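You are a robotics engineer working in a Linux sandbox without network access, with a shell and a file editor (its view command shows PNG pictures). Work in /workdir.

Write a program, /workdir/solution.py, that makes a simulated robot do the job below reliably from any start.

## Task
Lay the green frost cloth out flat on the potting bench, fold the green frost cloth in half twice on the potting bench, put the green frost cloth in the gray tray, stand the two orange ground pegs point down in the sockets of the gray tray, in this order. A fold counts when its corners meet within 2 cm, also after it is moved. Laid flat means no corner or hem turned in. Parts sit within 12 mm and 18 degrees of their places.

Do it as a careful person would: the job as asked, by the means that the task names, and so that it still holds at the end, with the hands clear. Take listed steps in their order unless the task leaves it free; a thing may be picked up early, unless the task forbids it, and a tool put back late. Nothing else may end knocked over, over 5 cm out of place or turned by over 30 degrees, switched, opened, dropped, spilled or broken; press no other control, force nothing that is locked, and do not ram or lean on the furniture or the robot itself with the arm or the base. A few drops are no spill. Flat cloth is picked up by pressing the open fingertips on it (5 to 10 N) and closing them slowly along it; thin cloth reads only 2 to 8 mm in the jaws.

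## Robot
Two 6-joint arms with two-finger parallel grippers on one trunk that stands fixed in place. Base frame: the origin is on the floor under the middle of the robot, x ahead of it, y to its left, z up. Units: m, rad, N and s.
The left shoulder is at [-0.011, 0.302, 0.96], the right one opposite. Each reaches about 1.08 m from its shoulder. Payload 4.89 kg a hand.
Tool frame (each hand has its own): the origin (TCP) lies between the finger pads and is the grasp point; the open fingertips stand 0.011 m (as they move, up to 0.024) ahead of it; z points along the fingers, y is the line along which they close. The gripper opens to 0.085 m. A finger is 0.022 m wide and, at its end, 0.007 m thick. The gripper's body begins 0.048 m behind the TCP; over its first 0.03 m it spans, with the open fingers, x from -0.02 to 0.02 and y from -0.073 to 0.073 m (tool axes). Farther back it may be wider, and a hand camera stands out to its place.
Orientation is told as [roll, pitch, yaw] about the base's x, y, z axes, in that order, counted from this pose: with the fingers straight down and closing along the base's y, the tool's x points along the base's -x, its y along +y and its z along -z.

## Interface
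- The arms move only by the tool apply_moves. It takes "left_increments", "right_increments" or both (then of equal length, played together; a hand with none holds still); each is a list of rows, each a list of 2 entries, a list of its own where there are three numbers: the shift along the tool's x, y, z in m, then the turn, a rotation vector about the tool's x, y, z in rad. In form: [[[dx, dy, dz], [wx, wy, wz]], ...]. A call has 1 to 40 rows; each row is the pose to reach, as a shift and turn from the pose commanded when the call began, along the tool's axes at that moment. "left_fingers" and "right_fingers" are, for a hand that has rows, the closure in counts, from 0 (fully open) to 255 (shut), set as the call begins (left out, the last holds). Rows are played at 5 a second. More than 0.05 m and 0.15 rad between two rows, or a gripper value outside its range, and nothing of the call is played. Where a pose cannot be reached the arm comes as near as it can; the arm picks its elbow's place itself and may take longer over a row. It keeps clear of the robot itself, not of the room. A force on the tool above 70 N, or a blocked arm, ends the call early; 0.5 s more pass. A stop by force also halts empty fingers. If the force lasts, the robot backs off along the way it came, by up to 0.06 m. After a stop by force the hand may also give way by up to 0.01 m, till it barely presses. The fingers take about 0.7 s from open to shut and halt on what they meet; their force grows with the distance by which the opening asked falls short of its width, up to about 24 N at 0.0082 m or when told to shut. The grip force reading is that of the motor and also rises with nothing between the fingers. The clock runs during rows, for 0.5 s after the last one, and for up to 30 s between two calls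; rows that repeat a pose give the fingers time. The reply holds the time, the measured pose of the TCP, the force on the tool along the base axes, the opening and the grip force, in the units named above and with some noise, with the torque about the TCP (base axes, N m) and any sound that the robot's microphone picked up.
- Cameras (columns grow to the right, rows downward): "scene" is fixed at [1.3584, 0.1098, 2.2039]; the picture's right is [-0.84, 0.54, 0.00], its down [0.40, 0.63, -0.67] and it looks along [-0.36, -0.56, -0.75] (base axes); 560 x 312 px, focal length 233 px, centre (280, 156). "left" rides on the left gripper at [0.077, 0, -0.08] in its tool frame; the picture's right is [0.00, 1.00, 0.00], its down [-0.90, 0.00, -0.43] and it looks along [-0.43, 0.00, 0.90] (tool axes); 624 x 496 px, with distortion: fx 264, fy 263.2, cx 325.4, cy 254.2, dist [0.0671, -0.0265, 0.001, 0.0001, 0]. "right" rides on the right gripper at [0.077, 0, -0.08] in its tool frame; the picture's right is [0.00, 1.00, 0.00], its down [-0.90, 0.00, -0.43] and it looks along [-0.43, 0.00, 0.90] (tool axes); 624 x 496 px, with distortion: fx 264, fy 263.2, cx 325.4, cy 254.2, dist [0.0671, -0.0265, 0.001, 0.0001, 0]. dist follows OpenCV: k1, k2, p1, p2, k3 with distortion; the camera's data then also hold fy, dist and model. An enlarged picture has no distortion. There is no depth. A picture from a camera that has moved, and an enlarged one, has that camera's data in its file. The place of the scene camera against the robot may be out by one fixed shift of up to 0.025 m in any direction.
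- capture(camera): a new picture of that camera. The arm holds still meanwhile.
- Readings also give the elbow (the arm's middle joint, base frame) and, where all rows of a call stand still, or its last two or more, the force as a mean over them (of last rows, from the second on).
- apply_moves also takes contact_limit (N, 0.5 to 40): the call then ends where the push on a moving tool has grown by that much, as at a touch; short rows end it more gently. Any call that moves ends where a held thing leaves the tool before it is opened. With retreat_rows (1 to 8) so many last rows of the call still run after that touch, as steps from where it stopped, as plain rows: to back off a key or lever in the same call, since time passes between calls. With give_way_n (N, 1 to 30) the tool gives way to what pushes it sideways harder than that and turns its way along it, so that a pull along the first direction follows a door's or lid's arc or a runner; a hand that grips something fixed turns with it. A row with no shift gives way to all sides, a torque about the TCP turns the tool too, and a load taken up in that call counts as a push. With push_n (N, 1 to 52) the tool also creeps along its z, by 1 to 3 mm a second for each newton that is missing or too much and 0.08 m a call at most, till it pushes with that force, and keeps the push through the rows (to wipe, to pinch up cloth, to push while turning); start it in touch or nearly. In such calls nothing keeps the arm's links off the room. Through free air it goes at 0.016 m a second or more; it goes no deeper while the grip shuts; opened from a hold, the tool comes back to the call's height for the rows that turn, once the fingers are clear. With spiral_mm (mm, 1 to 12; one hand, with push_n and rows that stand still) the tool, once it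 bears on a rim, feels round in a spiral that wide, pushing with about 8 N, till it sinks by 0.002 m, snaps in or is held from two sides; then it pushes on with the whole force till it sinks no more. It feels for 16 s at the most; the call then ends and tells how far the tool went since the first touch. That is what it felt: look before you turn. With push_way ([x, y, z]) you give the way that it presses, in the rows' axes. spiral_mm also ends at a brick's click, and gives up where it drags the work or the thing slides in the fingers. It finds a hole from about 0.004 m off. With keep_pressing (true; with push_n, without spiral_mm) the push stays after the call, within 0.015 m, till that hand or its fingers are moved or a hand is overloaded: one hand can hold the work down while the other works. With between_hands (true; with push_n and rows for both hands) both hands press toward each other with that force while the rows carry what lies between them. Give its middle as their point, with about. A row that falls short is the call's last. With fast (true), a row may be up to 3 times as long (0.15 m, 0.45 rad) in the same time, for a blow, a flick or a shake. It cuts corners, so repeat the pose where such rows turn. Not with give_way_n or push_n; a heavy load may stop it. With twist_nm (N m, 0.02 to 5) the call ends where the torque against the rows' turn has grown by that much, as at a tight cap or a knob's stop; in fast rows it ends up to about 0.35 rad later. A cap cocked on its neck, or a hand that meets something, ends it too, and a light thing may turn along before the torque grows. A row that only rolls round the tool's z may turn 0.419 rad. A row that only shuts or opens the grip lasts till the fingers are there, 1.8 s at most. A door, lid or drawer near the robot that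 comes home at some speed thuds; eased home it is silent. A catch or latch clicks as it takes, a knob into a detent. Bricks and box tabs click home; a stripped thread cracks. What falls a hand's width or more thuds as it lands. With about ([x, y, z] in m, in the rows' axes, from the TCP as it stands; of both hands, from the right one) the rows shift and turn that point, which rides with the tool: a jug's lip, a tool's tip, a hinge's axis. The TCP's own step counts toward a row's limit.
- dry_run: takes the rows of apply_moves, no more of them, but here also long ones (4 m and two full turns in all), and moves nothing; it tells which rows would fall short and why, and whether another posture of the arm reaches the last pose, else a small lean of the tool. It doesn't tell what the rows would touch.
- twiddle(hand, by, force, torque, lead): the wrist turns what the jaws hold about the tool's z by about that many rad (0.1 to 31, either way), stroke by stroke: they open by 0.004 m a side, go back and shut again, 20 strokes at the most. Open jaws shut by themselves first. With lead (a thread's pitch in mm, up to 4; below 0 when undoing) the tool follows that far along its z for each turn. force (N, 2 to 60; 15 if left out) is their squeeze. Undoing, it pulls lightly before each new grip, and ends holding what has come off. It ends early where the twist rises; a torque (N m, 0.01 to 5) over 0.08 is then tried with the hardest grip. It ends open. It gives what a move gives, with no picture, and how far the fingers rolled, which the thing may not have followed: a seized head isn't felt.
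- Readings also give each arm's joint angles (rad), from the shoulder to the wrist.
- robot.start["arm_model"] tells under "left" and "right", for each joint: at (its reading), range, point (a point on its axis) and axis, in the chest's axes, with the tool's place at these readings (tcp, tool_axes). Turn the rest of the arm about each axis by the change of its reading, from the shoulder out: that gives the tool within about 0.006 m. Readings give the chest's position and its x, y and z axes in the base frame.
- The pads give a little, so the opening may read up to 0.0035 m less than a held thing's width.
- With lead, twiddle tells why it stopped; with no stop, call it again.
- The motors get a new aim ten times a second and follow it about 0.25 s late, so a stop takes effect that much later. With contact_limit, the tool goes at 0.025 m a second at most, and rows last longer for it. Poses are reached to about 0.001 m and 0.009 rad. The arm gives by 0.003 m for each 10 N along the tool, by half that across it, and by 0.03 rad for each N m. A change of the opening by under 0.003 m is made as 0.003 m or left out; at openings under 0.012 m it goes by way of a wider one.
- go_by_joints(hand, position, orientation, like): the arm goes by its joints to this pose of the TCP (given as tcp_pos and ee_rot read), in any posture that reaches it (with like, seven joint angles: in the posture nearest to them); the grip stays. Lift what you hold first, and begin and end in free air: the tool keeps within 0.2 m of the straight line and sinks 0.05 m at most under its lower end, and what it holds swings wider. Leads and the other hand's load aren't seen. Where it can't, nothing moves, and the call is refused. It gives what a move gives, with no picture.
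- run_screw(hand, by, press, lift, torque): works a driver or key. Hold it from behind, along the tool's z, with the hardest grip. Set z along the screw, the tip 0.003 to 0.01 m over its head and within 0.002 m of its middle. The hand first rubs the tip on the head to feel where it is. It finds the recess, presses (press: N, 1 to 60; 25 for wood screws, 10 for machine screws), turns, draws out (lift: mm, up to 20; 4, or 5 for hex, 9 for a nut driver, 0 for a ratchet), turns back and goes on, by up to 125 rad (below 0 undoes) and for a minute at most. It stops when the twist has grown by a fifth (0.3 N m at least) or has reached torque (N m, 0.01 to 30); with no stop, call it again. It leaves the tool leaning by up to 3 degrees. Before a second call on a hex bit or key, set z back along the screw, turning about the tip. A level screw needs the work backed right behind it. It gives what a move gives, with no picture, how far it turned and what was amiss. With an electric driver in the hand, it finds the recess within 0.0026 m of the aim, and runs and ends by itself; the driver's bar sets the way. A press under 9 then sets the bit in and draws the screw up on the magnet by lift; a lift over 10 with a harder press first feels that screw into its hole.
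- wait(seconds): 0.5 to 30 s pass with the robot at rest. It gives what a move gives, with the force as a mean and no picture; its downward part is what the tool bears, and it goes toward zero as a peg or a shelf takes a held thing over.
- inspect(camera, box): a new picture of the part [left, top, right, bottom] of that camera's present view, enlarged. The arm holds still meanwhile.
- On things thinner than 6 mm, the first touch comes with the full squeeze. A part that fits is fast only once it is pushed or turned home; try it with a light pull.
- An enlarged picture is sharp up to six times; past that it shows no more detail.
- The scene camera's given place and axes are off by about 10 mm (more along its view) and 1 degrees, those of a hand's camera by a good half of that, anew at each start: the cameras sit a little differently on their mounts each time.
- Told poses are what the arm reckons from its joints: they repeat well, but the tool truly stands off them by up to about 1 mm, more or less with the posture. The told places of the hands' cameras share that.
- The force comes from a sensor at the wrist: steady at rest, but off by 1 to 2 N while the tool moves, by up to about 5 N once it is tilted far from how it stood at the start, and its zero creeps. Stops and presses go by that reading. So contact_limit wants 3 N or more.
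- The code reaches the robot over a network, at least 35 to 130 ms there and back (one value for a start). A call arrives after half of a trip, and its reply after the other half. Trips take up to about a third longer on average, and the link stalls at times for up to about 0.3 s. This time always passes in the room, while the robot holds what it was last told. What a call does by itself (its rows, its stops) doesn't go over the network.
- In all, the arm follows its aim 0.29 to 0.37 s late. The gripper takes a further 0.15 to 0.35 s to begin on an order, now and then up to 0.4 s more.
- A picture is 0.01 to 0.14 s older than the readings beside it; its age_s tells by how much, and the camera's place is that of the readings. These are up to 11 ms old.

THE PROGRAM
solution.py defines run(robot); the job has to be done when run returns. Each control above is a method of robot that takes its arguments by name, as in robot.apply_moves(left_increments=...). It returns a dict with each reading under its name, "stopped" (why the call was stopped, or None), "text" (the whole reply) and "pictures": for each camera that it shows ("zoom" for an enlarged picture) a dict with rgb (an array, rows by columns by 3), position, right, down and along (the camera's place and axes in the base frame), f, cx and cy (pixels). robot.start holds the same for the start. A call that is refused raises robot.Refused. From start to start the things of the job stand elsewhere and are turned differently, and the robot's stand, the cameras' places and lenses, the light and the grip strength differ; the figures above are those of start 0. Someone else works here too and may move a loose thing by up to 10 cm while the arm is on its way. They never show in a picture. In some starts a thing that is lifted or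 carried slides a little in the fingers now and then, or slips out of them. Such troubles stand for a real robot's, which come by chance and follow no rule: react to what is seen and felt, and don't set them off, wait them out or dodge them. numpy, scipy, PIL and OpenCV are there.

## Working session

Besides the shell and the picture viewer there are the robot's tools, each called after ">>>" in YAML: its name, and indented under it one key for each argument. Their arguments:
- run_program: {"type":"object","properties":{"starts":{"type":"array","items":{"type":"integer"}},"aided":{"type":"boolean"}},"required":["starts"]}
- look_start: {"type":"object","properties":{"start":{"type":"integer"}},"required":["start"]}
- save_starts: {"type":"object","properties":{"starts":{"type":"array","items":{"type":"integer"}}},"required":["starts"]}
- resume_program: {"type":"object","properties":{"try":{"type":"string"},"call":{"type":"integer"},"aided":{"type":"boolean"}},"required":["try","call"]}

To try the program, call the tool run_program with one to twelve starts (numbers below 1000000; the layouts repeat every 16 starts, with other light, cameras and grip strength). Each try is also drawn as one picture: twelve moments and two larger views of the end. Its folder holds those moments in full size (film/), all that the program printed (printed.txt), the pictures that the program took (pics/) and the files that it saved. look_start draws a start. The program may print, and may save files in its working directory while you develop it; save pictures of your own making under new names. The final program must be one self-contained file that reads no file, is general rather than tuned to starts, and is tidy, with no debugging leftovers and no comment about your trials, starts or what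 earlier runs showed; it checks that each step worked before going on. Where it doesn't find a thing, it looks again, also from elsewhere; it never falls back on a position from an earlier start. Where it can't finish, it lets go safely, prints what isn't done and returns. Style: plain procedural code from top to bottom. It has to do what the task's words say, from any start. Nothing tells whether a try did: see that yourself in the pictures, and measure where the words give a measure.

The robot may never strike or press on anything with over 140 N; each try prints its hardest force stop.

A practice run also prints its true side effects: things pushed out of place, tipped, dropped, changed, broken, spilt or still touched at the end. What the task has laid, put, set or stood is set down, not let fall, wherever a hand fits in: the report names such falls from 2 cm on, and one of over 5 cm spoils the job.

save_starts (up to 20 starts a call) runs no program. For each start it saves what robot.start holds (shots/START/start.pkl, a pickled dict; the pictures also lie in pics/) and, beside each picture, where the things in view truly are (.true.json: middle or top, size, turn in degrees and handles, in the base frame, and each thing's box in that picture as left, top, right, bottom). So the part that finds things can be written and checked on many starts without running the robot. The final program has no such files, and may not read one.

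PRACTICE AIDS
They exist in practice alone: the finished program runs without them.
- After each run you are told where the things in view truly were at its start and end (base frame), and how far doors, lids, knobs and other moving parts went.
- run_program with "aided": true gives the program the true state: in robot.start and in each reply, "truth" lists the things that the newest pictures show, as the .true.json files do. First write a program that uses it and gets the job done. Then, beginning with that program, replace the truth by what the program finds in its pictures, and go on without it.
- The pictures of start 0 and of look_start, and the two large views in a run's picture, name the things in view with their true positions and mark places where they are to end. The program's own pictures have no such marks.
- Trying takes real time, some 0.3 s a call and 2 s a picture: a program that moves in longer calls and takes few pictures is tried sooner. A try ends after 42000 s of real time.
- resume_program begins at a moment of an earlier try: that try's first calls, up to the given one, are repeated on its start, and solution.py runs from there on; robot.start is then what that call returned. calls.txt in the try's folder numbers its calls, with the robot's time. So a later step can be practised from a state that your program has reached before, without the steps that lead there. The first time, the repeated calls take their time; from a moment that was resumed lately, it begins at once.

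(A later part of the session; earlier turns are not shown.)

```bash
cd /workdir; cat dev/core.py
```

```text
from types import SimpleNamespace

import cv2
import numpy as np
from scipy.ndimage import gaussian_filter1d, maximum_filter1d
from scipy.optimize import least_squares
from scipy.spatial.distance import cdist
from scipy.spatial.transform import Rotation

HANDS = ("left", "right")
DOWN = np.diag([-1.0, 1.0, -1.0])
SHORT, LONG = 0.37, 0.45
EDGE = -0.264
TIP = 0.024
RIM = 0.063
SOCKET = (-0.157, 0.06)
FINGERS_ROW = 318
S = SimpleNamespace()


class Unfinished(Exception):
    """A step could not be done."""


# ---------------------------------------------------------------- geometry

def unit(v):
    return np.asarray(v, float) / np.linalg.norm(v)


def heading(v):
    return np.arctan2(v[1], v[0])


def along(angle):
    return np.array([np.cos(angle), np.sin(angle)])


def wrap(angle):
    return (angle + np.pi) % (2 * np.pi) - np.pi


def cross(a, b):
    return a[..., 0] * b[..., 1] - a[..., 1] * b[..., 0]


def to_bench(point):
    return S.axes.T @ (np.asarray(point) - S.origin)


def set_frame(origin, yaw):
    """Work in the frame with this origin and yaw from now on."""
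    S.origin, S.axes = np.array(origin, float), Rotation.from_euler("z", yaw).as_matrix()
    S.shoulder = {h: to_bench(np.add(S.robot.start["chest position"], S.robot.start["arm_model"][h]["point"][0]))
                  for h in HANDS}
    S.aim, S.told = {}, {h: tool(h) for h in HANDS}
    for hand in HANDS:
        place, axes = tool(hand)
        S.aim[hand] = np.array([*place, heading(axes[:, 1]) - np.pi / 2, 0.0, 0.0])
        S.aim[hand][3] = wrap(S.aim[hand][3])


def tool(hand):
    axes = Rotation.from_euler("xyz", S.now[hand + "_ee_rot"]).as_matrix() @ DOWN
    return to_bench(S.now[hand + "_tcp_pos"]), S.axes.T @ axes


def attitude(yaw=0.0, tilt=0.0, roll=0.0):
    return Rotation.from_euler("xyz", [roll, -tilt, yaw]).as_matrix() @ DOWN


def arm_span(hand, place, axes):
    """How far upper arm and forearm must stretch for a tool pose, and the arm's bearing."""
    wrist = place - 0.242 * axes[:, 2] - S.shoulder[hand]
    offset = -0.134 if hand == "left" else 0.134
    bearing = heading(wrist) - np.arcsin(np.clip(offset / np.hypot(*wrist[:2]), -1, 1))
    side = np.array([*along(bearing + np.pi / 2), 0])
    return np.linalg.norm(wrist - offset * side - 0.1 * unit(np.cross(axes[:, 2], side))), bearing


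def bearing_to(hand, spot):
    return arm_span(hand, np.array([*spot[:2], 0.0]), DOWN)[1]


def reaching(hand, pose):
    """The tool's axes for a pose, leaning outward or inward as far as the arm's length demands."""
    side = np.array([*along(bearing_to(hand, pose) + np.pi / 2), 0])
    upright, best = attitude(*pose[3:]), None
    outward = arm_span(hand, pose[:3], upright)[0] > 0.5
    for lean in np.arange(0, 1.6, 0.02) if outward else np.arange(0, -0.9, -0.02):
        axes = Rotation.from_rotvec(-lean * side).as_matrix() @ upright
        span = arm_span(hand, pose[:3], axes)[0]
        excess = span - 0.805 if outward else 0.2 - span
        if best is None or excess < best[0]:
            best = excess, axes
        if excess < 0:
            break
    return best[1]


def skeleton(hand, place, axes):
    """Points along the middle of an arm's links for a tool pose."""
    span, bearing = arm_span(hand, place, axes)
    side = np.array([*along(bearing + np.pi / 2), 0])
    base, offset, centre = S.shoulder[hand], (-0.134 if hand == "left" else 0.134) * side, place - 0.242 * axes[:, 2]
    wrist = centre - 0.1 * unit(np.cross(axes[:, 2], side))
    way, run = unit(wrist - offset - base), min(0.425, (span ** 2 + 0.425 ** 2 - 0.392 ** 2) / (2 * span))
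    elbow = base + run * way + np.sqrt(0.425 ** 2 - run ** 2) * np.cross(way, side)
    joints = [base, base + offset, elbow + offset, elbow, wrist - offset, wrist, centre, place + axes @ [0.03, 0, -0.07]]
    return np.concatenate([np.linspace(a, b, 10) for a, b in zip(joints, joints[1:])])


def clearance(poses):
    """The least distance between the two arms' links, with the hands at these poses or else where they are."""
    left, right = (skeleton(h, pose[:3], reaching(h, pose)) for h in HANDS for pose in [np.array(poses.get(h, S.aim[h]))])
    return cdist(left, right).min()


def within_reach(hand, pose):
    """Whether a hand can take a pose just as it is given."""
    span, bearing = arm_span(hand, np.array(pose[:3]), attitude(*pose[3:]))
    return 0.21 < span < 0.805 and abs(pose[3] - bearing) < 2.8


def farthest(hand, y, z):
    """How far over the bench a hand gets along a line."""
    for x in np.arange(0.2, EDGE, -0.01):
        pose = np.array([x, y, z, 0, 0, 0])
        if arm_span(hand, pose[:3], reaching(hand, pose))[0] < 0.806:
            break
    return x


# ------------------------------------------------------------------ motion

def act(name, **args):
    reply = getattr(S.robot, name)(**args)
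    if "left_tcp_pos" in reply:
        S.now = reply
    return reply


def move(step=0.045, fingers=None, settle=0, pressed=False, options=None, **ways):
    """Lead hands through poses (x, y, z, yaw, tilt, roll); what is None or left out stays. True if undisturbed."""
    rows = {h: [S.told[h] if pressed else tool(h)] for h in ways}
    for leg in zip(*ways.values()):
        ends = {h: np.array([old if new is None else new for old, new in zip(S.aim[h], [*pose] + [None] * 6)])
                for h, pose in zip(ways, leg)}
        count = max(max(np.linalg.norm((ends[h] - S.aim[h])[:3]) / step, np.linalg.norm((ends[h] - S.aim[h])[3:]) / 0.13)
                    for h in ways)
        for share in np.linspace(0, 1, int(count) + 2)[1:]:
            poses = {h: S.aim[h] + share * (ends[h] - S.aim[h]) for h in ways}
            gaps = {h: (poses[h][:3] - rows[h][-1][0],
                        Rotation.from_matrix(rows[h][-1][1].T @ reaching(h, poses[h])).as_rotvec()) for h in ways}
            parts = 1 + int(max(max(np.linalg.norm(shift) / 0.048, np.linalg.norm(turn) / 0.14)
                                for shift, turn in gaps.values()))
            for hand, (shift, turn) in gaps.items():
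                for _ in range(parts):
                    place, axes = rows[hand][-1]
                    rows[hand].append((place + shift / parts, axes @ Rotation.from_rotvec(turn / parts).as_matrix()))
        S.aim.update(ends)
    rows = {h: way + way[-1:] * settle for h, way in rows.items()}
    for first in range(0, len(next(iter(rows.values()))) - 1, 39):
        args = dict(options or {})
        for hand, way in rows.items():
            place, axes = way[first]
            args[hand + "_increments"] = [[(axes.T @ (p - place)).tolist(),
                                           Rotation.from_matrix(axes.T @ a).as_rotvec().tolist()]
                                          for p, a in way[first + 1:first + 40]]
            S.told[hand] = way[:first + 40][-1]
            if fingers is not None:
                args[hand + "_fingers"] = fingers
        stopped = act("apply_moves", **args)["stopped"]
        if stopped or max(np.linalg.norm(tool(h)[0] - S.told[h][0]) for h in ways) > 0.012:
            for hand in ways:
                place, axes = S.told[hand] = tool(hand)
                S.aim[hand][:3] = place
                S.aim[hand][3] += wrap(heading(axes[:, 1]) - np.pi / 2 - S.aim[hand][3])
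            return False
    return True


def can_go(hand, *poses):
    """Whether the robot says that a hand gets through these poses just as they are given."""
    place, axes = tool(hand)
    rows = [[(axes.T @ (pose[:3] - place)).tolist(), Rotation.from_matrix(axes.T @ attitude(*pose[3:])).as_rotvec().tolist()]
            for pose in np.array(poses)]
    return "short" not in S.robot.dry_run(**{hand + "_increments": rows})["text"]


def other(hand):
    return HANDS[hand == "left"]


def parked(hand):
    """A pose for an idle hand, out of the other's way."""
    x, y = S.shoulder[hand][:2]
    spot = (max(x + 0.3, -0.45), max(y + 0.2, 0.3)) if hand == "left" else (max(x + 0.4, -0.25), min(y - 0.08, -0.6))
    return (*spot, 0.36, 0.0, 0.0, 0.0)


def lift(hand, height):
    """The waypoint straight above a hand that is at least so high."""
    return None, None, max(S.aim[hand][2], height)


def park(hand):
    if np.linalg.norm(S.aim[hand] - parked(hand)) > 0.01:
        move(**{hand: [lift(hand, 0.2), parked(hand)]}, fingers=0)


def grip(hands, fingers, rows=2, **options):
    args = {}
    for hand in hands:
        args[hand + "_increments"] = [[[0, 0, 0], [0, 0, 0]]] * rows
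        args[hand + "_fingers"] = fingers
    act("apply_moves", **args, **options)


def counts(opening):
    return int(round(255 * (1 - opening / 0.0853)))


# ------------------------------------------------------------------ seeing

def camera(picture, fix):
    """Place and axes of the camera in the working frame, with its mount's error taken out."""
    axes = S.axes.T @ np.array([picture["right"], picture["down"], picture["along"]]).T
    return to_bench(picture["position"]) + axes @ fix[:3], axes @ Rotation.from_rotvec(fix[3:]).as_matrix()


def project(picture, fix, points):
    place, axes = camera(picture, fix)
    seen = (points - place) @ axes
    x, y = (np.clip(seen[..., i] / np.maximum(seen[..., 2], 1e-3), -1.5, 1.5) for i in (0, 1))
    k1, k2, p1, p2, k3 = picture.get("dist", np.zeros(5))
    r = x * x + y * y
    radial = 1 + k1 * r + k2 * r ** 2 + k3 * r ** 3
    x, y = x * radial + 2 * p1 * x * y + p2 * (r + 2 * x * x), y * radial + p1 * (r + 2 * y * y) + 2 * p2 * x * y
    return np.stack([picture["cx"] + picture["f"] * x, picture["cy"] + picture.get("fy", picture["f"]) * y], -1)


def top_view(picture, fix, middle, half, height, cell):
    """The picture drawn onto a level square (columns along x, rows along y), and which cells it shows."""
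    ticks = np.arange(-half, half, cell)
    x, y = np.meshgrid(middle[0] + ticks, middle[1] + ticks)
    pixels = project(picture, fix, np.dstack([x, y, np.full_like(x, height)])).astype(np.float32)
    rgb = cv2.remap(np.ascontiguousarray(picture["rgb"]), pixels, None, cv2.INTER_CUBIC)
    shown = (pixels > 1).all(-1) & (pixels < np.array(picture["rgb"].shape[1::-1]) - 2).all(-1)
    return SimpleNamespace(rgb=rgb, shown=shown, pixels=pixels, corner=np.array(middle[:2]) - half, cell=cell, x=x, y=y)


def logs_of(view):
    return np.log(cv2.GaussianBlur(view.rgb.astype(np.float32), (0, 0), 1.0) + 6).transpose(2, 0, 1)


def green_of(view):
    """Cells that are greener than the bench round them, in light or shade."""
    red, green, blue = logs_of(view)
    tint = green - (red + blue) / 2
    ground = np.median(np.append(tint[view.shown & (tint < 0.12)], 0.02))
    mask = ((tint > ground + 0.075) & (green > red - 0.05) & view.shown).astype(np.uint8)
    return cv2.morphologyEx(cv2.medianBlur(mask, 3), cv2.MORPH_CLOSE, np.ones((3, 3)))


def outline_of(view, mask):
    """The largest patch's border, counterclockwise, a point every millimetre; None without one."""
    borders = cv2.findContours(mask, cv2.RETR_EXTERNAL, cv2.CHAIN_APPROX_NONE)[0]
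    border = max(borders, key=cv2.contourArea, default=None)
    if border is None or cv2.contourArea(border) * view.cell ** 2 < 0.0004:
        return None
    line = gaussian_filter1d(border[:, 0] * view.cell + view.corner, 1.0, axis=0, mode="wrap")
    line = line if cross(line, np.roll(line, -1, 0)).sum() > 0 else line[::-1]
    length = np.concatenate([[0], np.cumsum(np.linalg.norm(np.diff(line, axis=0), axis=1))])
    return np.stack([np.interp(np.arange(0, length[-1], 0.001), length, line[:, i]) for i in (0, 1)], 1)


def straight_run(line):
    """How many millimetres of a line run straight from its start."""
    for length in range(10, min(len(line) // 2, 600), 5):
        if np.abs(cross(line[:length] - line[0], unit(line[length] - line[0]))).max() > 0.0012 + 0.000025 * length:
            break
    return length


def corners_of(line):
    """The outline's points that may be corners of the cloth, with their inward direction and a merit."""
    back, ahead = line - np.roll(line, 16, 0), np.roll(line, -16, 0) - line
    turn = np.arctan2(cross(back, ahead), (back * ahead).sum(1))
    found = []
    for index in np.flatnonzero((turn > 0.9) & (turn == maximum_filter1d(turn, 25, mode="wrap"))):
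        onward = np.roll(line, -index, 0)
        sides = onward[4:], onward[::-1][3:]
        a, b = (unit(side[12:20].mean(0) - side[:8].mean(0)) for side in sides)
        angle = np.arctan2(cross(a, b), a @ b)
        if not 0.3 < angle < 2.4:
            continue
        tip = sides[0][:20].mean(0) + a * cross(sides[1][:20].mean(0) - sides[0][:20].mean(0), b) / cross(a, b)
        blunt = np.linalg.norm(line - tip, axis=1).min() * np.tan(angle / 2)
        runs = [straight_run(side) / 1000 for side in sides]
        merit = -abs(angle - 1.55) / 0.25 - max(0, blunt - 0.0012) / 0.001 + np.log(min(*runs, 0.08) / 0.02)
        found.append(SimpleNamespace(place=tip if blunt < 0.003 and angle > 1.1 else line[index], inward=unit(a + b),
                                     index=index, angle=angle, blunt=blunt, runs=runs, merit=merit))
    return found


def orange_of(view):
    red, green, blue = logs_of(view)
    return np.minimum(red - blue, 3 * (red - green)) * view.shown


def pegs_in(view):
    """The orange pegs lying in a view: the middle of each and the way its point shows."""
    orange, found = orange_of(view), []
    for level in (0.6, 0.52, 0.7, 0.45, 0.85, 0.39, 0.33, 0.27, 1.0, 0.22):
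        labels = cv2.connectedComponents((orange > level).astype(np.uint8))[1]
        for label in np.flatnonzero(np.abs(np.bincount(labels.ravel()) * view.cell ** 2 - 0.0018) < 0.0009):
            cells = np.stack([view.x[labels == label], view.y[labels == label]], 1)
            middle = cells.mean(0)
            way = np.linalg.svd(cells - middle, full_matrices=False)[2][0]
            run, side = (cells - middle) @ way, cross(way, cells - middle)
            place = middle + way * (run.max() + run.min()) / 2
            if (0.088 < np.ptp(run) < 0.115 and 0.02 < np.ptp(side) < 0.042
                    and all(np.linalg.norm(place - peg.place) > 0.02 for peg in found)):
                found.append(SimpleNamespace(place=place, way=way * np.sign(run.max() + run.min())))
    return found


def shade_of(view):
    """A function that gives the view's brightness, on a logarithmic scale, at places."""
    shade = np.log(cv2.cvtColor(view.rgb, cv2.COLOR_RGB2GRAY).astype(np.float32) + 10)
    shade = cv2.GaussianBlur(shade, (0, 0), 0.0006 / view.cell)
    return lambda points: cv2.remap(shade, ((points - view.corner) / view.cell).astype(np.float32), None,
                                    cv2.INTER_LINEAR, borderMode=cv2.BORDER_REPLICATE)


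def rings_in(view):
    """Places that look like a socket's mouth in a view drawn at its height, with their merits, the best first."""
    at, grid = shade_of(view), np.dstack([view.x, view.y])
    rings = sum(np.tanh((at(grid + 0.012 * way) - at(grid + 0.0085 * way)) / 0.2)
                for way in along(np.arange(16) * np.pi / 8).T) / 16 * view.shown
    rings = cv2.GaussianBlur(rings.astype(np.float32), (0, 0), 0.0007 / view.cell)
    peaks = (rings == cv2.dilate(rings, np.ones((15, 15)))) & (rings > 0.35)
    return sorted(zip(grid[peaks], rings[peaks]), key=lambda ring: -ring[1])[:25]


def tray_in(view):
    """The tray's middle, yaw and sockets in a view drawn at the height of its rim; None if it does not show."""
    at, rings, best = shade_of(view), rings_in(view), (0.9, None)
    for left, left_merit in rings:
        for right, right_merit in rings:
            if abs(np.linalg.norm(left - right) - 2 * SOCKET[1]) < 0.006:
                across = unit(left - right)
                ahead = np.array([across[1], -across[0]])
                middle = (left + right) / 2 - SOCKET[0] * ahead
                walls = middle + np.array([np.outer(np.linspace(-0.13, 0.0, 30), ahead) + side * 0.122 * across
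                                           for side in (1, -1)])
                rim = np.tanh(np.ptp([at(walls + shift * across) for shift in np.linspace(-0.004, 0.004, 7)], axis=0) / 0.3)
                merit = min(left_merit, right_merit) + rim.mean(1).min()
                if merit > best[0]:
                    best = merit, SimpleNamespace(middle=middle, yaw=heading(ahead), sockets=[left, right], merit=merit)
    return best[1]


def landmarks(picture):
    """Distinct spots on the bench in a picture: their rays in the camera's axes, looks and bearings."""
    place, axes = camera(picture, np.zeros(6))
    view = top_view(picture, np.zeros(6), place, 1.3 * place[2], 0.0, place[2] / 300)
    usable = (cv2.erode(view.shown.astype(np.uint8), np.ones((9, 9))) > 0) & (view.pixels[..., 1] < FINGERS_ROW)
    usable &= (view.x > EDGE) & (view.x < 0.2) & (view.y > -0.75)
    keys, looks = cv2.SIFT_create(2000, contrastThreshold=0.006).detectAndCompute(
        cv2.cvtColor(view.rgb, cv2.COLOR_RGB2GRAY), usable.astype(np.uint8))
    spots = np.array([[*((np.array(k.pt) - 0.25) * view.cell + view.corner), 0] for k in keys]).reshape(-1, 3)
    return SimpleNamespace(spots=spots, rays=(spots - place) @ axes, looks=looks, angles=np.radians([k.angle for k in keys]))


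def mount_error(pictures):
    """The camera's shift and turn on its mount that make the pictures agree, and how many spots bear it out."""
    marks, pairs = [landmarks(p) for p in pictures], []
    for i, a in enumerate(marks):
        for j, b in enumerate(marks[:i]):
            if min(len(a.spots), len(b.spots)) > 1:
                same = np.array([(m.queryIdx, m.trainIdx) for m, n in cv2.BFMatcher().knnMatch(a.looks, b.looks, k=2)
                                 if m.distance < 0.8 * n.distance], int).reshape(-1, 2).T
                same = same[:, (np.linalg.norm(a.spots[same[0]] - b.spots[same[1]], axis=1) < 0.04)
                            & (np.cos(a.angles[same[0]] - b.angles[same[1]]) > 0.9)]
                pairs.append(((i, a.rays[same[0]]), (j, b.rays[same[1]])))

    def misses(fix):
        cameras, gaps = [camera(p, fix) for p in pictures], [0.05 * fix]
        for pair in pairs:
            ends = []
            for index, rays in pair:
                place, rays = cameras[index][0], rays @ cameras[index][1].T
                ends.append(place[:2] - rays[:, :2] * place[2] / rays[:, 2:])
            gaps.append((ends[0] - ends[1]).ravel())
        return np.concatenate(gaps)

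    fix = np.zeros(6)
    for scale in (0.01, 0.003, 0.001, 0.0005):
        fix = least_squares(misses, fix, loss="cauchy", f_scale=scale, x_scale=0.01).x
    return fix, (np.abs(misses(fix)[6:]).reshape(-1, 2).max(1) < 0.001).sum()


def snap(hand):
    return act("capture", camera=hand)["pictures"][hand]


def enlarged(hand, middle, half, height):
    """A sharp picture of a level square, from where the hand stands."""
    lens = dict(S.lens[hand])
    place, axes = tool(hand)
    lens.update(position=S.origin + S.axes @ (place + axes @ S.mount[hand][0]),
                **dict(zip(("right", "down", "along"), (S.axes @ axes @ S.mount[hand][1]).T)))
    pixels = project(lens, S.fix[hand], np.array([[middle[0] + a, middle[1] + b, height]
                                                  for a in (-half, 0, half) for b in (-half, 0, half)]))
    low, high = np.maximum(pixels.min(0), 0), np.minimum(pixels.max(0), [lens["rgb"].shape[1], FINGERS_ROW])
    return act("inspect", camera=hand, box=[int(v) for v in (*low, *high)])["pictures"]["zoom"]


def zoom(hand, middle, half, height=0.002, cell=0.001):
    return top_view(enlarged(hand, middle, half, height), S.fix[hand], middle, half, height, cell)


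def eye_pose(hand, eye, *angles):
    """The pose that puts the hand's camera at a place."""
    return (*(np.array(eye) - attitude(*angles) @ S.mount[hand][0]), *angles, *[0] * (3 - len(angles)))


# ------------------------------------------------------------------ survey

def wake(robot):
    S.robot, S.now = robot, robot.start
    set_frame((0, 0, 0.8), 0.0)
    S.lens = {h: robot.start["pictures"][h] for h in HANDS}
    S.fix = {h: np.zeros(6) for h in HANDS}
    S.mount = {}
    for hand in HANDS:
        (place, axes), (eye, eye_axes) = tool(hand), camera(S.lens[hand], S.fix[hand])
        S.mount[hand] = axes.T @ (eye - place), axes.T @ eye_axes


def find_kit():
    """Take the bench's frame roughly from the two pegs, seen from high above."""
    for ahead, aside, yaw in ((0.5, 0.0, 0.0), (0.6, 0.15, 0.3), (0.42, -0.15, -0.3), (0.65, -0.1, 0.0)):
        move(left=[(ahead, aside + 0.25, 0.47, yaw)], right=[(ahead, aside - 0.3, 0.47, yaw)], fingers=0, settle=1)
        for hand in HANDS:
            pegs = pegs_in(top_view(snap(hand), S.fix[hand], (0.6, 0.0), 0.8, 0.022, 0.002))
            for a in pegs:
                for b in pegs:
                    gap = b.place - a.place
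                    if 0.1 < np.linalg.norm(gap) < 0.18 and a.way @ b.way < -0.9 and cross(a.place, gap) > 0:
                        yaw = heading(gap) - np.pi / 2
                        set_frame((*((a.place + b.place) / 2 + 0.227 * along(yaw)), S.origin[2]), yaw)
                        return
    raise Unfinished("the pegs and the tray were not found")


def survey():
    """Measure the bench's height, the cameras' mounts and the tray, whose middle becomes the frame's origin."""
    find_kit()
    move(left=[(-0.21, 0.2, 0.3, 0.0), (None, None, 0.055)], right=[(-0.05, -0.45, 0.4, 0.0), ()], fingers=255)
    if move(left=[(None, None, -0.02)], step=0.01, options={"contact_limit": 4}):
        raise Unfinished("the bench was not felt")
    S.origin[2] += tool("left")[0][2] - TIP
    S.aim["left"][2] = TIP
    move(left=[(None, None, 0.25)])
    eyes = {"left": (-0.2, 0.06, 0.32), "right": (-0.1, -0.45, 0.32)}
    pictures = {h: [] for h in HANDS}
    for angles in ((1.0, -0.2, 0.0), (0.0, -0.2, 0.4), (0.0, -0.2, -0.4), (-0.9, -0.2, 0.0), (0.0, 0.1, 0.0)):
        move(**{h: [eye_pose(h, eyes[h], *angles)] for h in HANDS}, fingers=0, settle=2)
        for hand in HANDS:
            pictures[hand].append(snap(hand))
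    for hand in HANDS:
        S.fix[hand], support = mount_error(pictures[hand])
        note('fix', hand, (S.fix[hand] * 1000).round(1), support)
    tray = find_tray()
    set_frame(S.origin + S.axes @ [*tray.middle, 0], heading(S.axes[:, 0]) + tray.yaw)


def find_tray():
    for x, y, z, yaw in ((-0.2, 0.0, 0.32, 0.0), (-0.17, 0.06, 0.36, 0.4), (-0.25, -0.05, 0.42, -0.3)):
        move(left=[eye_pose("left", (x, y, z), yaw, 0.0)], fingers=0, settle=1)
        tray = tray_in(zoom("left", (-0.1, 0.0), 0.2, RIM, 0.0007))
        if tray:
            return tray
    raise Unfinished("the tray was not found")


# ------------------------------------------------------------------- cloth

def overview():
    """The cloth's outline, seen by the right hand from above the free part of the bench."""
    eye = np.array([max(-0.2, S.shoulder["right"][0] + 0.45), -0.45, 0.5])
    move(right=[(None, None, max(S.aim["right"][2], 0.15)),
                eye_pose("right", eye, 0.0, np.arctan2(-0.06 - eye[0], eye[2]) - 0.22)], fingers=0, settle=1)
    view = zoom("right", (-0.04, -0.47), 0.36)
    line = outline_of(view, green_of(view))
    shown('over', view, line)
    return line


def roomy(spot, yaw, tilt):
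    """Whether the hand's camera stays clear of the bench, the kit and the things beyond the free part."""
    x, y, z = np.array([*spot, 0]) + attitude(yaw, tilt) @ [0.1, 0, -0.104]
    return z > (0.1 if y > -0.16 else 0.06) and not (x > -0.04 and y < -0.7) and not (x > 0.15 and y > -0.25)


def pinch_attitude(hand, spot, closing, yaw_near=None):
    """Yaw and tilt, with level fingertips, that reach a spot and close as nearly as may be along a direction."""
    bearing, options = bearing_to(hand, spot), []
    for half_turn in (0, np.pi):
        for skew in np.arange(-8, 9) / 10:
            yaw = bearing + wrap(heading(closing) - np.pi / 2 + half_turn + skew - bearing)
            for tilt in np.arange(-8, 4) / 10:
                cost = 2 * abs(skew) + abs(tilt) + 0.15 * abs(yaw - (bearing if yaw_near is None else yaw_near))
                options.append((cost, yaw, tilt))
    for _, yaw, tilt in sorted(options):
        if (abs(yaw - bearing) < 2.8 and roomy(spot, yaw, tilt)
                and arm_span(hand, np.array([*spot, 0.04]), attitude(yaw, tilt))[0] < 0.808):
            return yaw, tilt
    return None


def tips_at(spot, height, yaw, tilt, roll=0.0):
    """The pose that has the shut fingertips at a height over a spot."""
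    return (*(np.array([*spot, height]) - TIP * attitude(yaw, tilt, roll)[:, 2]), yaw, tilt, roll)


def holds(hand):
    return S.now[hand + "_opening"] > 0.001


def rise(hand, heights, **options):
    """Go straight up by these heights, counted from the commanded pose."""
    up = tool(hand)[1][2]
    act("apply_moves", **{hand + "_increments": [[(up * h).tolist(), [0, 0, 0]] for h in heights]}, **options)
    S.aim[hand][:3] = tool(hand)[0]


def pinch(hand, spot, yaw, tilt, opening, roll=0.0, press=0.002, above=0.015):
    """Press the open fingertips on the cloth, close them along it and lift a little."""
    move(**{hand: [tips_at(spot, above, yaw, tilt, roll)]}, fingers=counts(opening), settle=1)
    f0 = S.now[hand + "_force"][2]
    move(**{hand: [tips_at(spot, -0.015, yaw, tilt, roll)]}, step=0.01, options={"contact_limit": 4})
    f1 = S.now[hand + "_force"][2]
    rise(hand, [-press])
    f2, z = S.now[hand + "_force"][2], tool(hand)[0][2]
    rise(hand, [0, 0.008, 0.016], **{hand + "_fingers": 255})
    note('   pinch', hand, 'z %.4f' % z, 'F %.0f %.0f' % (f1 - f0, f2 - f0), S.now[hand + "_opening"], near(hand))
    return holds(hand)


def take_corner(hand, place, inward, deep=0.014, yaw_near=None, press=0.002, slope=0.07):
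    """Pinch a corner or hem: the outer finger lands on the bench beside it, the inner one on the cloth."""
    yaw, tilt = pinch_attitude(hand, place, inward, yaw_near)
    roll = slope * np.sign(along(yaw + np.pi / 2) @ inward)
    return pinch(hand, place + deep * inward, yaw, tilt, 2 * deep + 0.01, roll, press)


def standing(spot, height, opening, yaw, tilt, roll):
    """The pose that has the point between the fingertips over a spot and their lowest edge at a height."""
    axes = attitude(yaw, tilt, roll)
    ahead = TIP - 0.057 + np.sqrt(0.057 ** 2 - (opening / 2 - 0.0063) ** 2)
    drop = 0.011 * abs(axes[2, 0]) + (opening / 2 + 0.007) * abs(axes[2, 1])
    return (*(np.array([*spot, height + drop]) - ahead * axes[:, 2]), yaw, tilt, roll)


def astride(hold, opening, height):
    """The pose with the inner finger on the cloth at the hold's depth and the outer one on the bench."""
    roll = hold.side * 0.001 * hold.layers / (hold.depth + 0.015)
    return standing(hold.place + (hold.depth - opening / 2) * hold.inward, height, opening, hold.yaw, hold.tilt, roll)


def hold_at(hand, place, inward, layers=1, depth=0.05, yaw_near=None):
    yaw, tilt = pinch_attitude(hand, place, inward, yaw_near)
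    return SimpleNamespace(place=np.array(place[:2]), inward=inward, layers=layers, depth=depth, yaw=yaw, tilt=tilt,
                           side=np.sign(along(yaw + np.pi / 2) @ inward))


def gather(holds_, gap=0.008, press=0.002, stages=3):
    """Press the open fingertips astride the hem and sweep it up against the inner finger."""
    wide = max(hold.depth for hold in holds_.values()) + gap
    move(**{h: [astride(hold, wide, 0.03)] for h, hold in holds_.items()}, fingers=counts(wide))
    free = {h: (S.now[h + "_force"][2], np.array(S.now[h + "_ft_torque"])) for h in holds_}
    move(**{h: [astride(hold, wide, -press)] for h, hold in holds_.items()}, step=0.012, settle=1)
    for opening in np.linspace(wide, 0, stages + 1)[1:]:
        note('   F', [(round(S.now[h + "_force"][2] - free[h][0]), round(float(cross(holds_[h].inward, (S.axes.T @ (free[h][1] - S.now[h + "_ft_torque"]))[:2]) / (opening / 2 + 0.013)), 1)) for h in holds_])
        lift = [0.004, 0.012] if opening == 0 else []
        move(**{h: [astride(hold, opening, z) for z in [-press] * (2 if lift else 1) + lift] for h, hold in holds_.items()},
             fingers=counts(opening), pressed=True)
    return all(holds(h) for h in holds_)
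```

```bash
cd /workdir; cat dev/fold.py dev/x13.py dev/x12.py dev/dbg.py dev/mk.sh dev/v.sh dev/l.sh
```

```text
# ----------------------------------------------------------------- folding

LEFT_SIDE = -0.215
NEAR = -0.235
RIGHTWARD = np.array([0.0, -1.0])


def tips_of(hand):
    place, axes = tool(hand)
    return place + TIP * axes[:, 2]


def tips_apart():
    return np.linalg.norm(tips_of("left") - tips_of("right"))


def by_hem(middle, across, span, way):
    """Ways for the hands that hold a hem by its corners, through (distance ahead, height, the cloth's slope)."""
    ahead, ways = np.array([-across[1], across[0]]), {h: [] for h in HANDS}
    for forward, height, slope in way:
        for hand, side in zip(HANDS, (-1, 1)):
            yaw = heading(across) + side * np.arctan(np.cos(slope))
            tilt = -side * np.arcsin(np.sin(slope) / np.sqrt(2))
            ways[hand].append(tips_at(middle + forward * ahead + side * span / 2 * across, height, yaw, tilt))
    return ways


def hang_by_hem(length, depth, slope, x):
    """Lift the held hem, turn it square to the bench and draw it taut; tells its middle and the hands' distance."""
    left, right = tips_of("left")[:2], tips_of("right")[:2]
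    span = min(np.linalg.norm(right - left), length - 0.045)
    start, goal = (left + right) / 2, np.array([x, LEFT_SIDE - length / 2 + 0.01])
    ways = {h: [] for h in HANDS}
    for share, height, bend in ((0.0, 0.05, 0.2), (0.15, 0.14, 0.45), (0.4, 0.25, 0.7), (0.7, depth - 0.04, 0.9), (1.0, depth + 0.02, 1.0)):
        across = along(heading(right - left) + share * wrap(-np.pi / 2 - heading(right - left)))
        for hand, way in by_hem(start + share * (goal - start), across, span, [(0.0, height, slope + bend * (np.pi / 2 - slope))]).items():
            ways[hand] += way
    move(**ways, step=0.04)
    move(**by_hem(goal, RIGHTWARD, length - 0.016, [(0.0, depth + 0.02, np.pi / 2)]), step=0.004, options={"contact_limit": 3})
    span = min(tips_apart() - 0.003, length - 0.018)
    move(**by_hem(goal, RIGHTWARD, span, [(0.0, depth + 0.02, np.pi / 2)]), settle=5)
    note('taut %.3f' % span, [(S.now[h + '_opening'], near(h)) for h in HANDS])
    return goal, span


def laid_corner(hand, spot):
    """The near corner on a hand's side of the cloth that lies under it."""
    view = zoom(hand, spot, 0.06, cell=0.0005)
    line = outline_of(view, green_of(view))
    shown('low', view)
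    return line[np.argmax(line @ [-1, 0.6 if hand == "left" else -0.6])]


def fold(length, depth, slope, short, up):
    """With a hem in the hands, lay the cloth's free half on the bench and the held half back over it."""
    middle, span = hang_by_hem(length, depth, slope, NEAR - 0.01)
    scene('hang', 0.2, 0.33)
    half = depth / 2
    move(**by_hem(middle, RIGHTWARD, span, [(0.025, depth - 0.035, 1.7), (half - 0.01, half + 0.01, 1.7), (half - 0.02, half - 0.015, 1.4),
                                            (0.62 * half + 0.01, 0.8 * half, 1.1), (0.09, 0.1, 0.8)]), step=0.025, settle=1)
    left, right = (laid_corner(h, middle + [0.01, side * length / 2]) for h, side in zip(HANDS, (1, -1)))
    note('low', left.round(4), right.round(4)); pairs('look'); scene('look', 0.05, 0.3)
    move(**by_hem((left + right) / 2, unit(right - left), span, [(short + 0.012, up + 0.035, 0.5), (short, up, 0.2)]), step=0.02, settle=1)
    scene('c', 0.05, 0.3); pairs('held')
    grip(HANDS, counts(0.06), rows=3)
    move(**{h: [lift(h, 0.12)] for h in HANDS})
def box_of(line):
    return [line[np.argmax(line @ way)] for way in ([-1, 1], [1, 1], [1, -1], [-1, -1])]
def take(h, p, inward, deep, yaw):
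    move(**{h: [lift(h, 0.15), tips_at(p + deep*inward, 0.1, *pinch_attitude(h, p, inward, yaw))]})
    return take_corner(h, p, inward, deep, yaw)
def run(robot):
    boot(robot); e = exp(); note('exp', e)
    nl, fl, fr, nr = box_of(overview())
    across = unit(nr - nl); ahead = np.array([-across[1], across[0]])
    take('left', nl, unit(ahead + across), 0.017, -2.36); take('right', nr, unit(ahead - across), 0.017, -0.79)
    fold(LONG, SHORT, 0.0, 0.02, 0.012); park('left')
    nl, fl, fr, nr = box_of(overview()); pairs('F1')
    take('right', fl, unit([-1, -1]), 0.024, -0.79)
    move(right=[tips_at(tips_of('right')[:2], 0.03, -0.5, -0.5)])
    take('left', nl, unit([1, -1]), 0.024, 0.79)
    fold(SHORT/2, LONG, np.pi, 0.032, 0.02); park('left')
    overview(); pairs('F2')
def box_of(line):
    """The outline's near-left, far-left, far-right and near-right points."""
    return [line[np.argmax(line @ way)] for way in ([-1, 1], [1, 1], [1, -1], [-1, -1])]
def look(hand, p, half=0.06, tag='z', yaw=0.0, off=(0, 0), h=0.17):
    move(**{hand: [lift(hand, 0.1), eye_pose(hand, (p[0]+off[0], p[1]+off[1], h), yaw, -0.2)]}, fingers=0, settle=1)
    v = zoom(hand, p[:2], half, cell=0.0004); shown(tag, v); return v
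def far_corner(hand, spot):
    view = zoom(hand, spot, 0.06, cell=0.0005); line = outline_of(view, green_of(view)); shown('far', view)
    return line[np.argmax(line @ [1, 0.6 if hand == 'left' else -0.6])]
def pairs(tag):
    K = ks(); note(tag, 'K', str((K*1000).round().astype(int).tolist()).replace(' ', ''), 'd01 d12 d23 d30', (np.linalg.norm(K-np.roll(K, -1, 0), axis=1)*1000).round())
def hem_poses(middle, across, span, way):
    """Poses for both hands that hold a hem by its corners; the way gives (ahead, height, slope of the cloth)."""
    ahead, poses = np.array([-across[1], across[0]]), {h: [] for h in HANDS}
    for forward, height, slope in way:
        for hand, side in zip(HANDS, (-1, 1)):
            yaw = heading(across) + side * np.arctan(np.cos(slope))
            poses[hand].append(tips_at(middle + forward * ahead + side * span / 2 * across, height, yaw, -side * np.arcsin(np.sin(slope) / 2 ** 0.5)))
    return poses
def tip_of(hand):
    place, axes = tool(hand); return place + TIP*axes[:, 2]
def first_fold(line, short, up, stretch, deep=0.016):
    nl, fl, fr, nr = box_of(line)
    across = unit(nr - nl); ahead = np.array([-across[1], across[0]])
    for h, p, s, yaw in (('left', nl, 1, -2.36), ('right', nr, -1, -0.79)):
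        inward = unit(ahead + s*across)
        move(**{h: [lift(h, 0.15), tips_at(p + deep*inward, 0.1, *pinch_attitude(h, p, inward, yaw))]})
        take_corner(h, p, inward, deep, yaw)
    span = np.linalg.norm(nr - nl) - 0.05
    mid, down = np.array([0.0, -0.425]), np.array([0.0, -1.0])
    x = (nl[0] + nr[0])/2 + 0.025
    move(**hem_poses(mid, down, span, [(x - 0.005, 0.04, 0.3), (x - 0.02, 0.11, 0.7), (-0.26, 0.245, 1.1)]), step=0.025, settle=1)
    if stretch:
        move(right=[(None, S.aim['right'][1] - 0.04)], step=0.005, options={"contact_limit": 3})
        span = np.linalg.norm(tip_of('left') - tip_of('right')) - stretch; note('span', span + stretch, [S.now[h+'_opening'] for h in HANDS])
    pairs('x'); scene('drag', 0.1, 0.3); pairs('drag')
    move(**hem_poses(mid, down, span, [(-0.255, 0.19, 1.5), (-0.21, 0.16, 1.9), (-0.16, 0.11, 2.35)]), step=0.025, settle=1)
    far = {h: far_corner(h, (-0.075, -0.425 + s*LONG/2)) for h, s in zip(HANDS, (1, -1))}; note('far', far); pairs('look'); scene('look', 0.05, 0.3)
    across = unit(far['right'] - far['left']); mid = (far['left'] + far['right'])/2
    move(**hem_poses(mid, across, span, [(-short - 0.015, up + 0.04, 2.6), (-short, up, 2.9)]), step=0.025, settle=1)
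    scene('c', 0.05, 0.3); pairs('held')
    grip(HANDS, counts(0.07), rows=4); scene('o', 0.05, 0.3); pairs('opened')
    move(**{h: [(None, None, 0.14)] for h in HANDS}); park('left')
    line = overview(); pairs('fold')
    look('right', far['right'] + [-0.02, 0.02]); look('right', far['left'] + [-0.02, -0.02])
    return far, line
def run(robot):
    boot(robot); e = exp(); note('exp', e)
    first_fold(overview(), *[(0.027, 0.02, 0.005), (0.027, 0.012, 0), (0.06, 0.035, 1)][e])


# ---- development hooks
import os, re, time, pickle
T0 = time.time(); D = SimpleNamespace(k=0, truth=None)
N = int((re.findall(r'start(\d+)', os.getcwd()) or ['7'])[-1])
np.set_printoptions(suppress=True, linewidth=200)
def note(*a):
    with open('log.txt', 'a') as f: print('%5.0f' % S.now['time'], *a, file=f)
_act = act
def act(name, **args):
    r = _act(name, **args)
    for x in r.get('truth') or []:
        if x['name'] == 'green frost cloth': D.truth = x
    if r.get('stopped') and 'as much as was asked' not in r['stopped']: note('  STOP', r['stopped'][:110])
    D.text = r.get('text', '')
    return r
_move = move
def move(*a, **k):
    ok = _move(*a, **k)
    if not ok and not S.now['stopped']: note('  SHORT', {h: (tool(h)[0].round(2), np.array(k[h][-1])) for h in HANDS if h in k}, [l for l in D.text.split('\n') if 'row' in l or 'reach' in l][:2])
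    return ok
def ks():
    return np.array([to_bench(p) for p in D.truth['own_corners']])
def truth(tag=''):
    if D.truth: note(tag, 'open', D.truth['lies_open'], str((ks()*1000).round().astype(int).tolist()).replace(' ', ''))
def keep(tag, rgb):
    D.k += 1; cv2.imwrite('%02d_%s.jpg' % (D.k, tag), rgb[..., ::-1], [cv2.IMWRITE_JPEG_QUALITY, 90])
def shown(tag, view, line=None, marks=()):
    im = view.rgb.copy(); c = lambda p: tuple(((np.array(p[:2])-view.corner)/view.cell).round().astype(int))
    if D.truth:
        for i, q in enumerate(ks()): cv2.circle(im, c(q), 7, (255, 255, 0), 2)
    for q in marks: cv2.drawMarker(im, c(q), (255, 0, 0), cv2.MARKER_CROSS, 16, 2)
    if tag.startswith('over'): im = im[40:-40, 20:-110]; truth(tag)
    keep(tag, im.transpose(1, 0, 2)[::-1, ::-1].copy())
def scene(tag, z=0.15, half=0.42):
    c = S.robot.start['pictures'].get('scene') or S.robot.capture(camera='scene')['pictures']['scene']
    d = S.origin + S.axes @ [-0.08, -0.42, z] - c['position']; Dz = d @ c['along']
    u = c['cx'] + c['f']*(d @ c['right'])/Dz; v = c['cy'] + c['f']*(d @ c['down'])/Dz; s = c['f']*half/Dz
    keep(tag, act('inspect', camera='scene', box=[int(max(0, u-1.1*s)), int(max(0, v-s)), int(min(560, u+1.1*s)), int(min(312, v+s))])['pictures']['zoom']['rgb']); truth(tag)
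def boot(robot, fresh=False):
    """survey once per start number, cached for resumed runs"""
    f = '/workdir/dev/cal/%d.pkl' % N
    if os.path.exists(f) and not fresh:
        c = pickle.load(open(f, 'rb')); S.robot = robot; S.now = robot.start if 'left_tcp_pos' in robot.start else robot.wait(seconds=0.5)
        S.lens, S.fix, S.mount = c['lens'], c['fix'], c['mount']; set_frame(c['origin'], c['yaw'])
    else:
        if 'left' not in robot.start.get('pictures', {}):
            robot.start['pictures'] = {h: robot.capture(camera=h)['pictures'][h] for h in HANDS + ('scene',)}
        wake(robot); survey(); cache()
def cache():
    note('frame', S.origin.round(4), np.degrees(heading(S.axes[:, 0])).round(2))
    os.makedirs('/workdir/dev/cal', exist_ok=True)
    pickle.dump(dict(lens=S.lens, fix=S.fix, mount=S.mount, origin=S.origin, yaw=heading(S.axes[:, 0])), open('/workdir/dev/cal/%d.pkl' % N, 'wb'))
def exp():
    n = int(open('/workdir/dev/exp.txt').read()); open('/workdir/dev/exp.txt', 'w').write(str(n+1)); return n
def tips(hand, i=None):
    act('inspect', camera=hand, box=[255, 265, 395, 376])
    K = ks() - tool(hand)[0]; near = np.argsort(np.linalg.norm(K, axis=1))[:2]
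    note(hand, 'open', S.now[hand+'_opening'], {int(i): (K[i]*1000).round().astype(int).tolist() for i in near if np.linalg.norm(K[i]) < 0.08})
def scene2(tag, p, half):
    c = S.scenecam = getattr(S, 'scenecam', None) or S.robot.start['pictures'].get('scene') or S.robot.capture(camera='scene')['pictures']['scene']
    d = S.origin + S.axes @ p - c['position']; Dz = d @ c['along']
    u = c['cx'] + c['f']*(d @ c['right'])/Dz; v = c['cy'] + c['f']*(d @ c['down'])/Dz; s = c['f']*half/Dz
    keep(tag, act('inspect', camera='scene', box=[int(max(0, u-s)), int(max(0, v-s)), int(min(560, u+s)), int(min(312, v+s))])['pictures']['zoom']['rgb']); truth(tag)
def near(hand):
    if not D.truth: return ''
    K = np.linalg.norm(ks() - tool(hand)[0], axis=1); return 'k%d %.0f' % (K.argmin(), K.min()*1000)
def pairs(tag):
    if not D.truth: return
    K = ks(); note(tag, 'K', str((K*1000).round().astype(int).tolist()).replace(' ', ''), 'd', (np.linalg.norm(K-np.roll(K, -1, 0), axis=1)*1000).round())
#!/bin/sh
cd /workdir; cat dev/core.py dev/dbg.py $(for x in "$@"; do echo dev/$x.py; done) > solution.py; python3 -m py_compile solution.py
#!/bin/sh
# v.sh RUNGLOB pattern cols height : equal-height montage
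cd /workdir; python3 - "$@" <<'P'
import sys, glob, re, os, cv2, numpy as np
run, pat, cols, H = sys.argv[1], sys.argv[2], int(sys.argv[3]), int(sys.argv[4])
ds = sorted(glob.glob('runs/%s_start*' % run), key=lambda d: (d[:8], int(re.search(r'start(\d+)', d).group(1))))
if len(sys.argv) > 5: ds = [d for d in ds if re.search(r'start(\d+)', d).group(1) in sys.argv[5].split(',')]
rows = []
for d in ds:
    ims = []
    for f in sorted(glob.glob(d+'/*.jpg')):
        if re.search(pat, os.path.basename(f)):
            im = cv2.imread(f); im = cv2.resize(im, (im.shape[1]*H//im.shape[0], H), interpolation=cv2.INTER_AREA)
            cv2.putText(im, d[5:8]+'/'+f.split('_start')[1][:-4], (3, 13), 0, 0.42, (0, 255, 255), 1); ims.append(im)
    rows.append(ims)
if cols < 0: rows = [sum(rows, [])]; cols = -cols
rows = [np.hstack(r[i:i+cols]) for r in rows for i in range(0, len(r), cols)]
W = max(r.shape[1] for r in rows)
out = np.vstack([np.pad(r, ((0, 0), (0, W-r.shape[1]), (0, 0))) for r in rows]); cv2.imwrite('dev/m.png', out); print(out.shape)
P
#!/bin/sh
# l.sh RUN starts... : compact logs
r=$1; shift; for s in "$@"; do echo == $s; grep -v -E "fix|frame" /workdir/runs/${r}_start$s/log.txt | sed -E 's/np.float64//g; s/array//g; s/, dtype=object//g; s/ +/ /g; s/out of reach, approached as far as the arm can//; s/, /,/g' | grep -v -E "${X:-^ZZ}" | cut -c1-${W:-150}; done
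```

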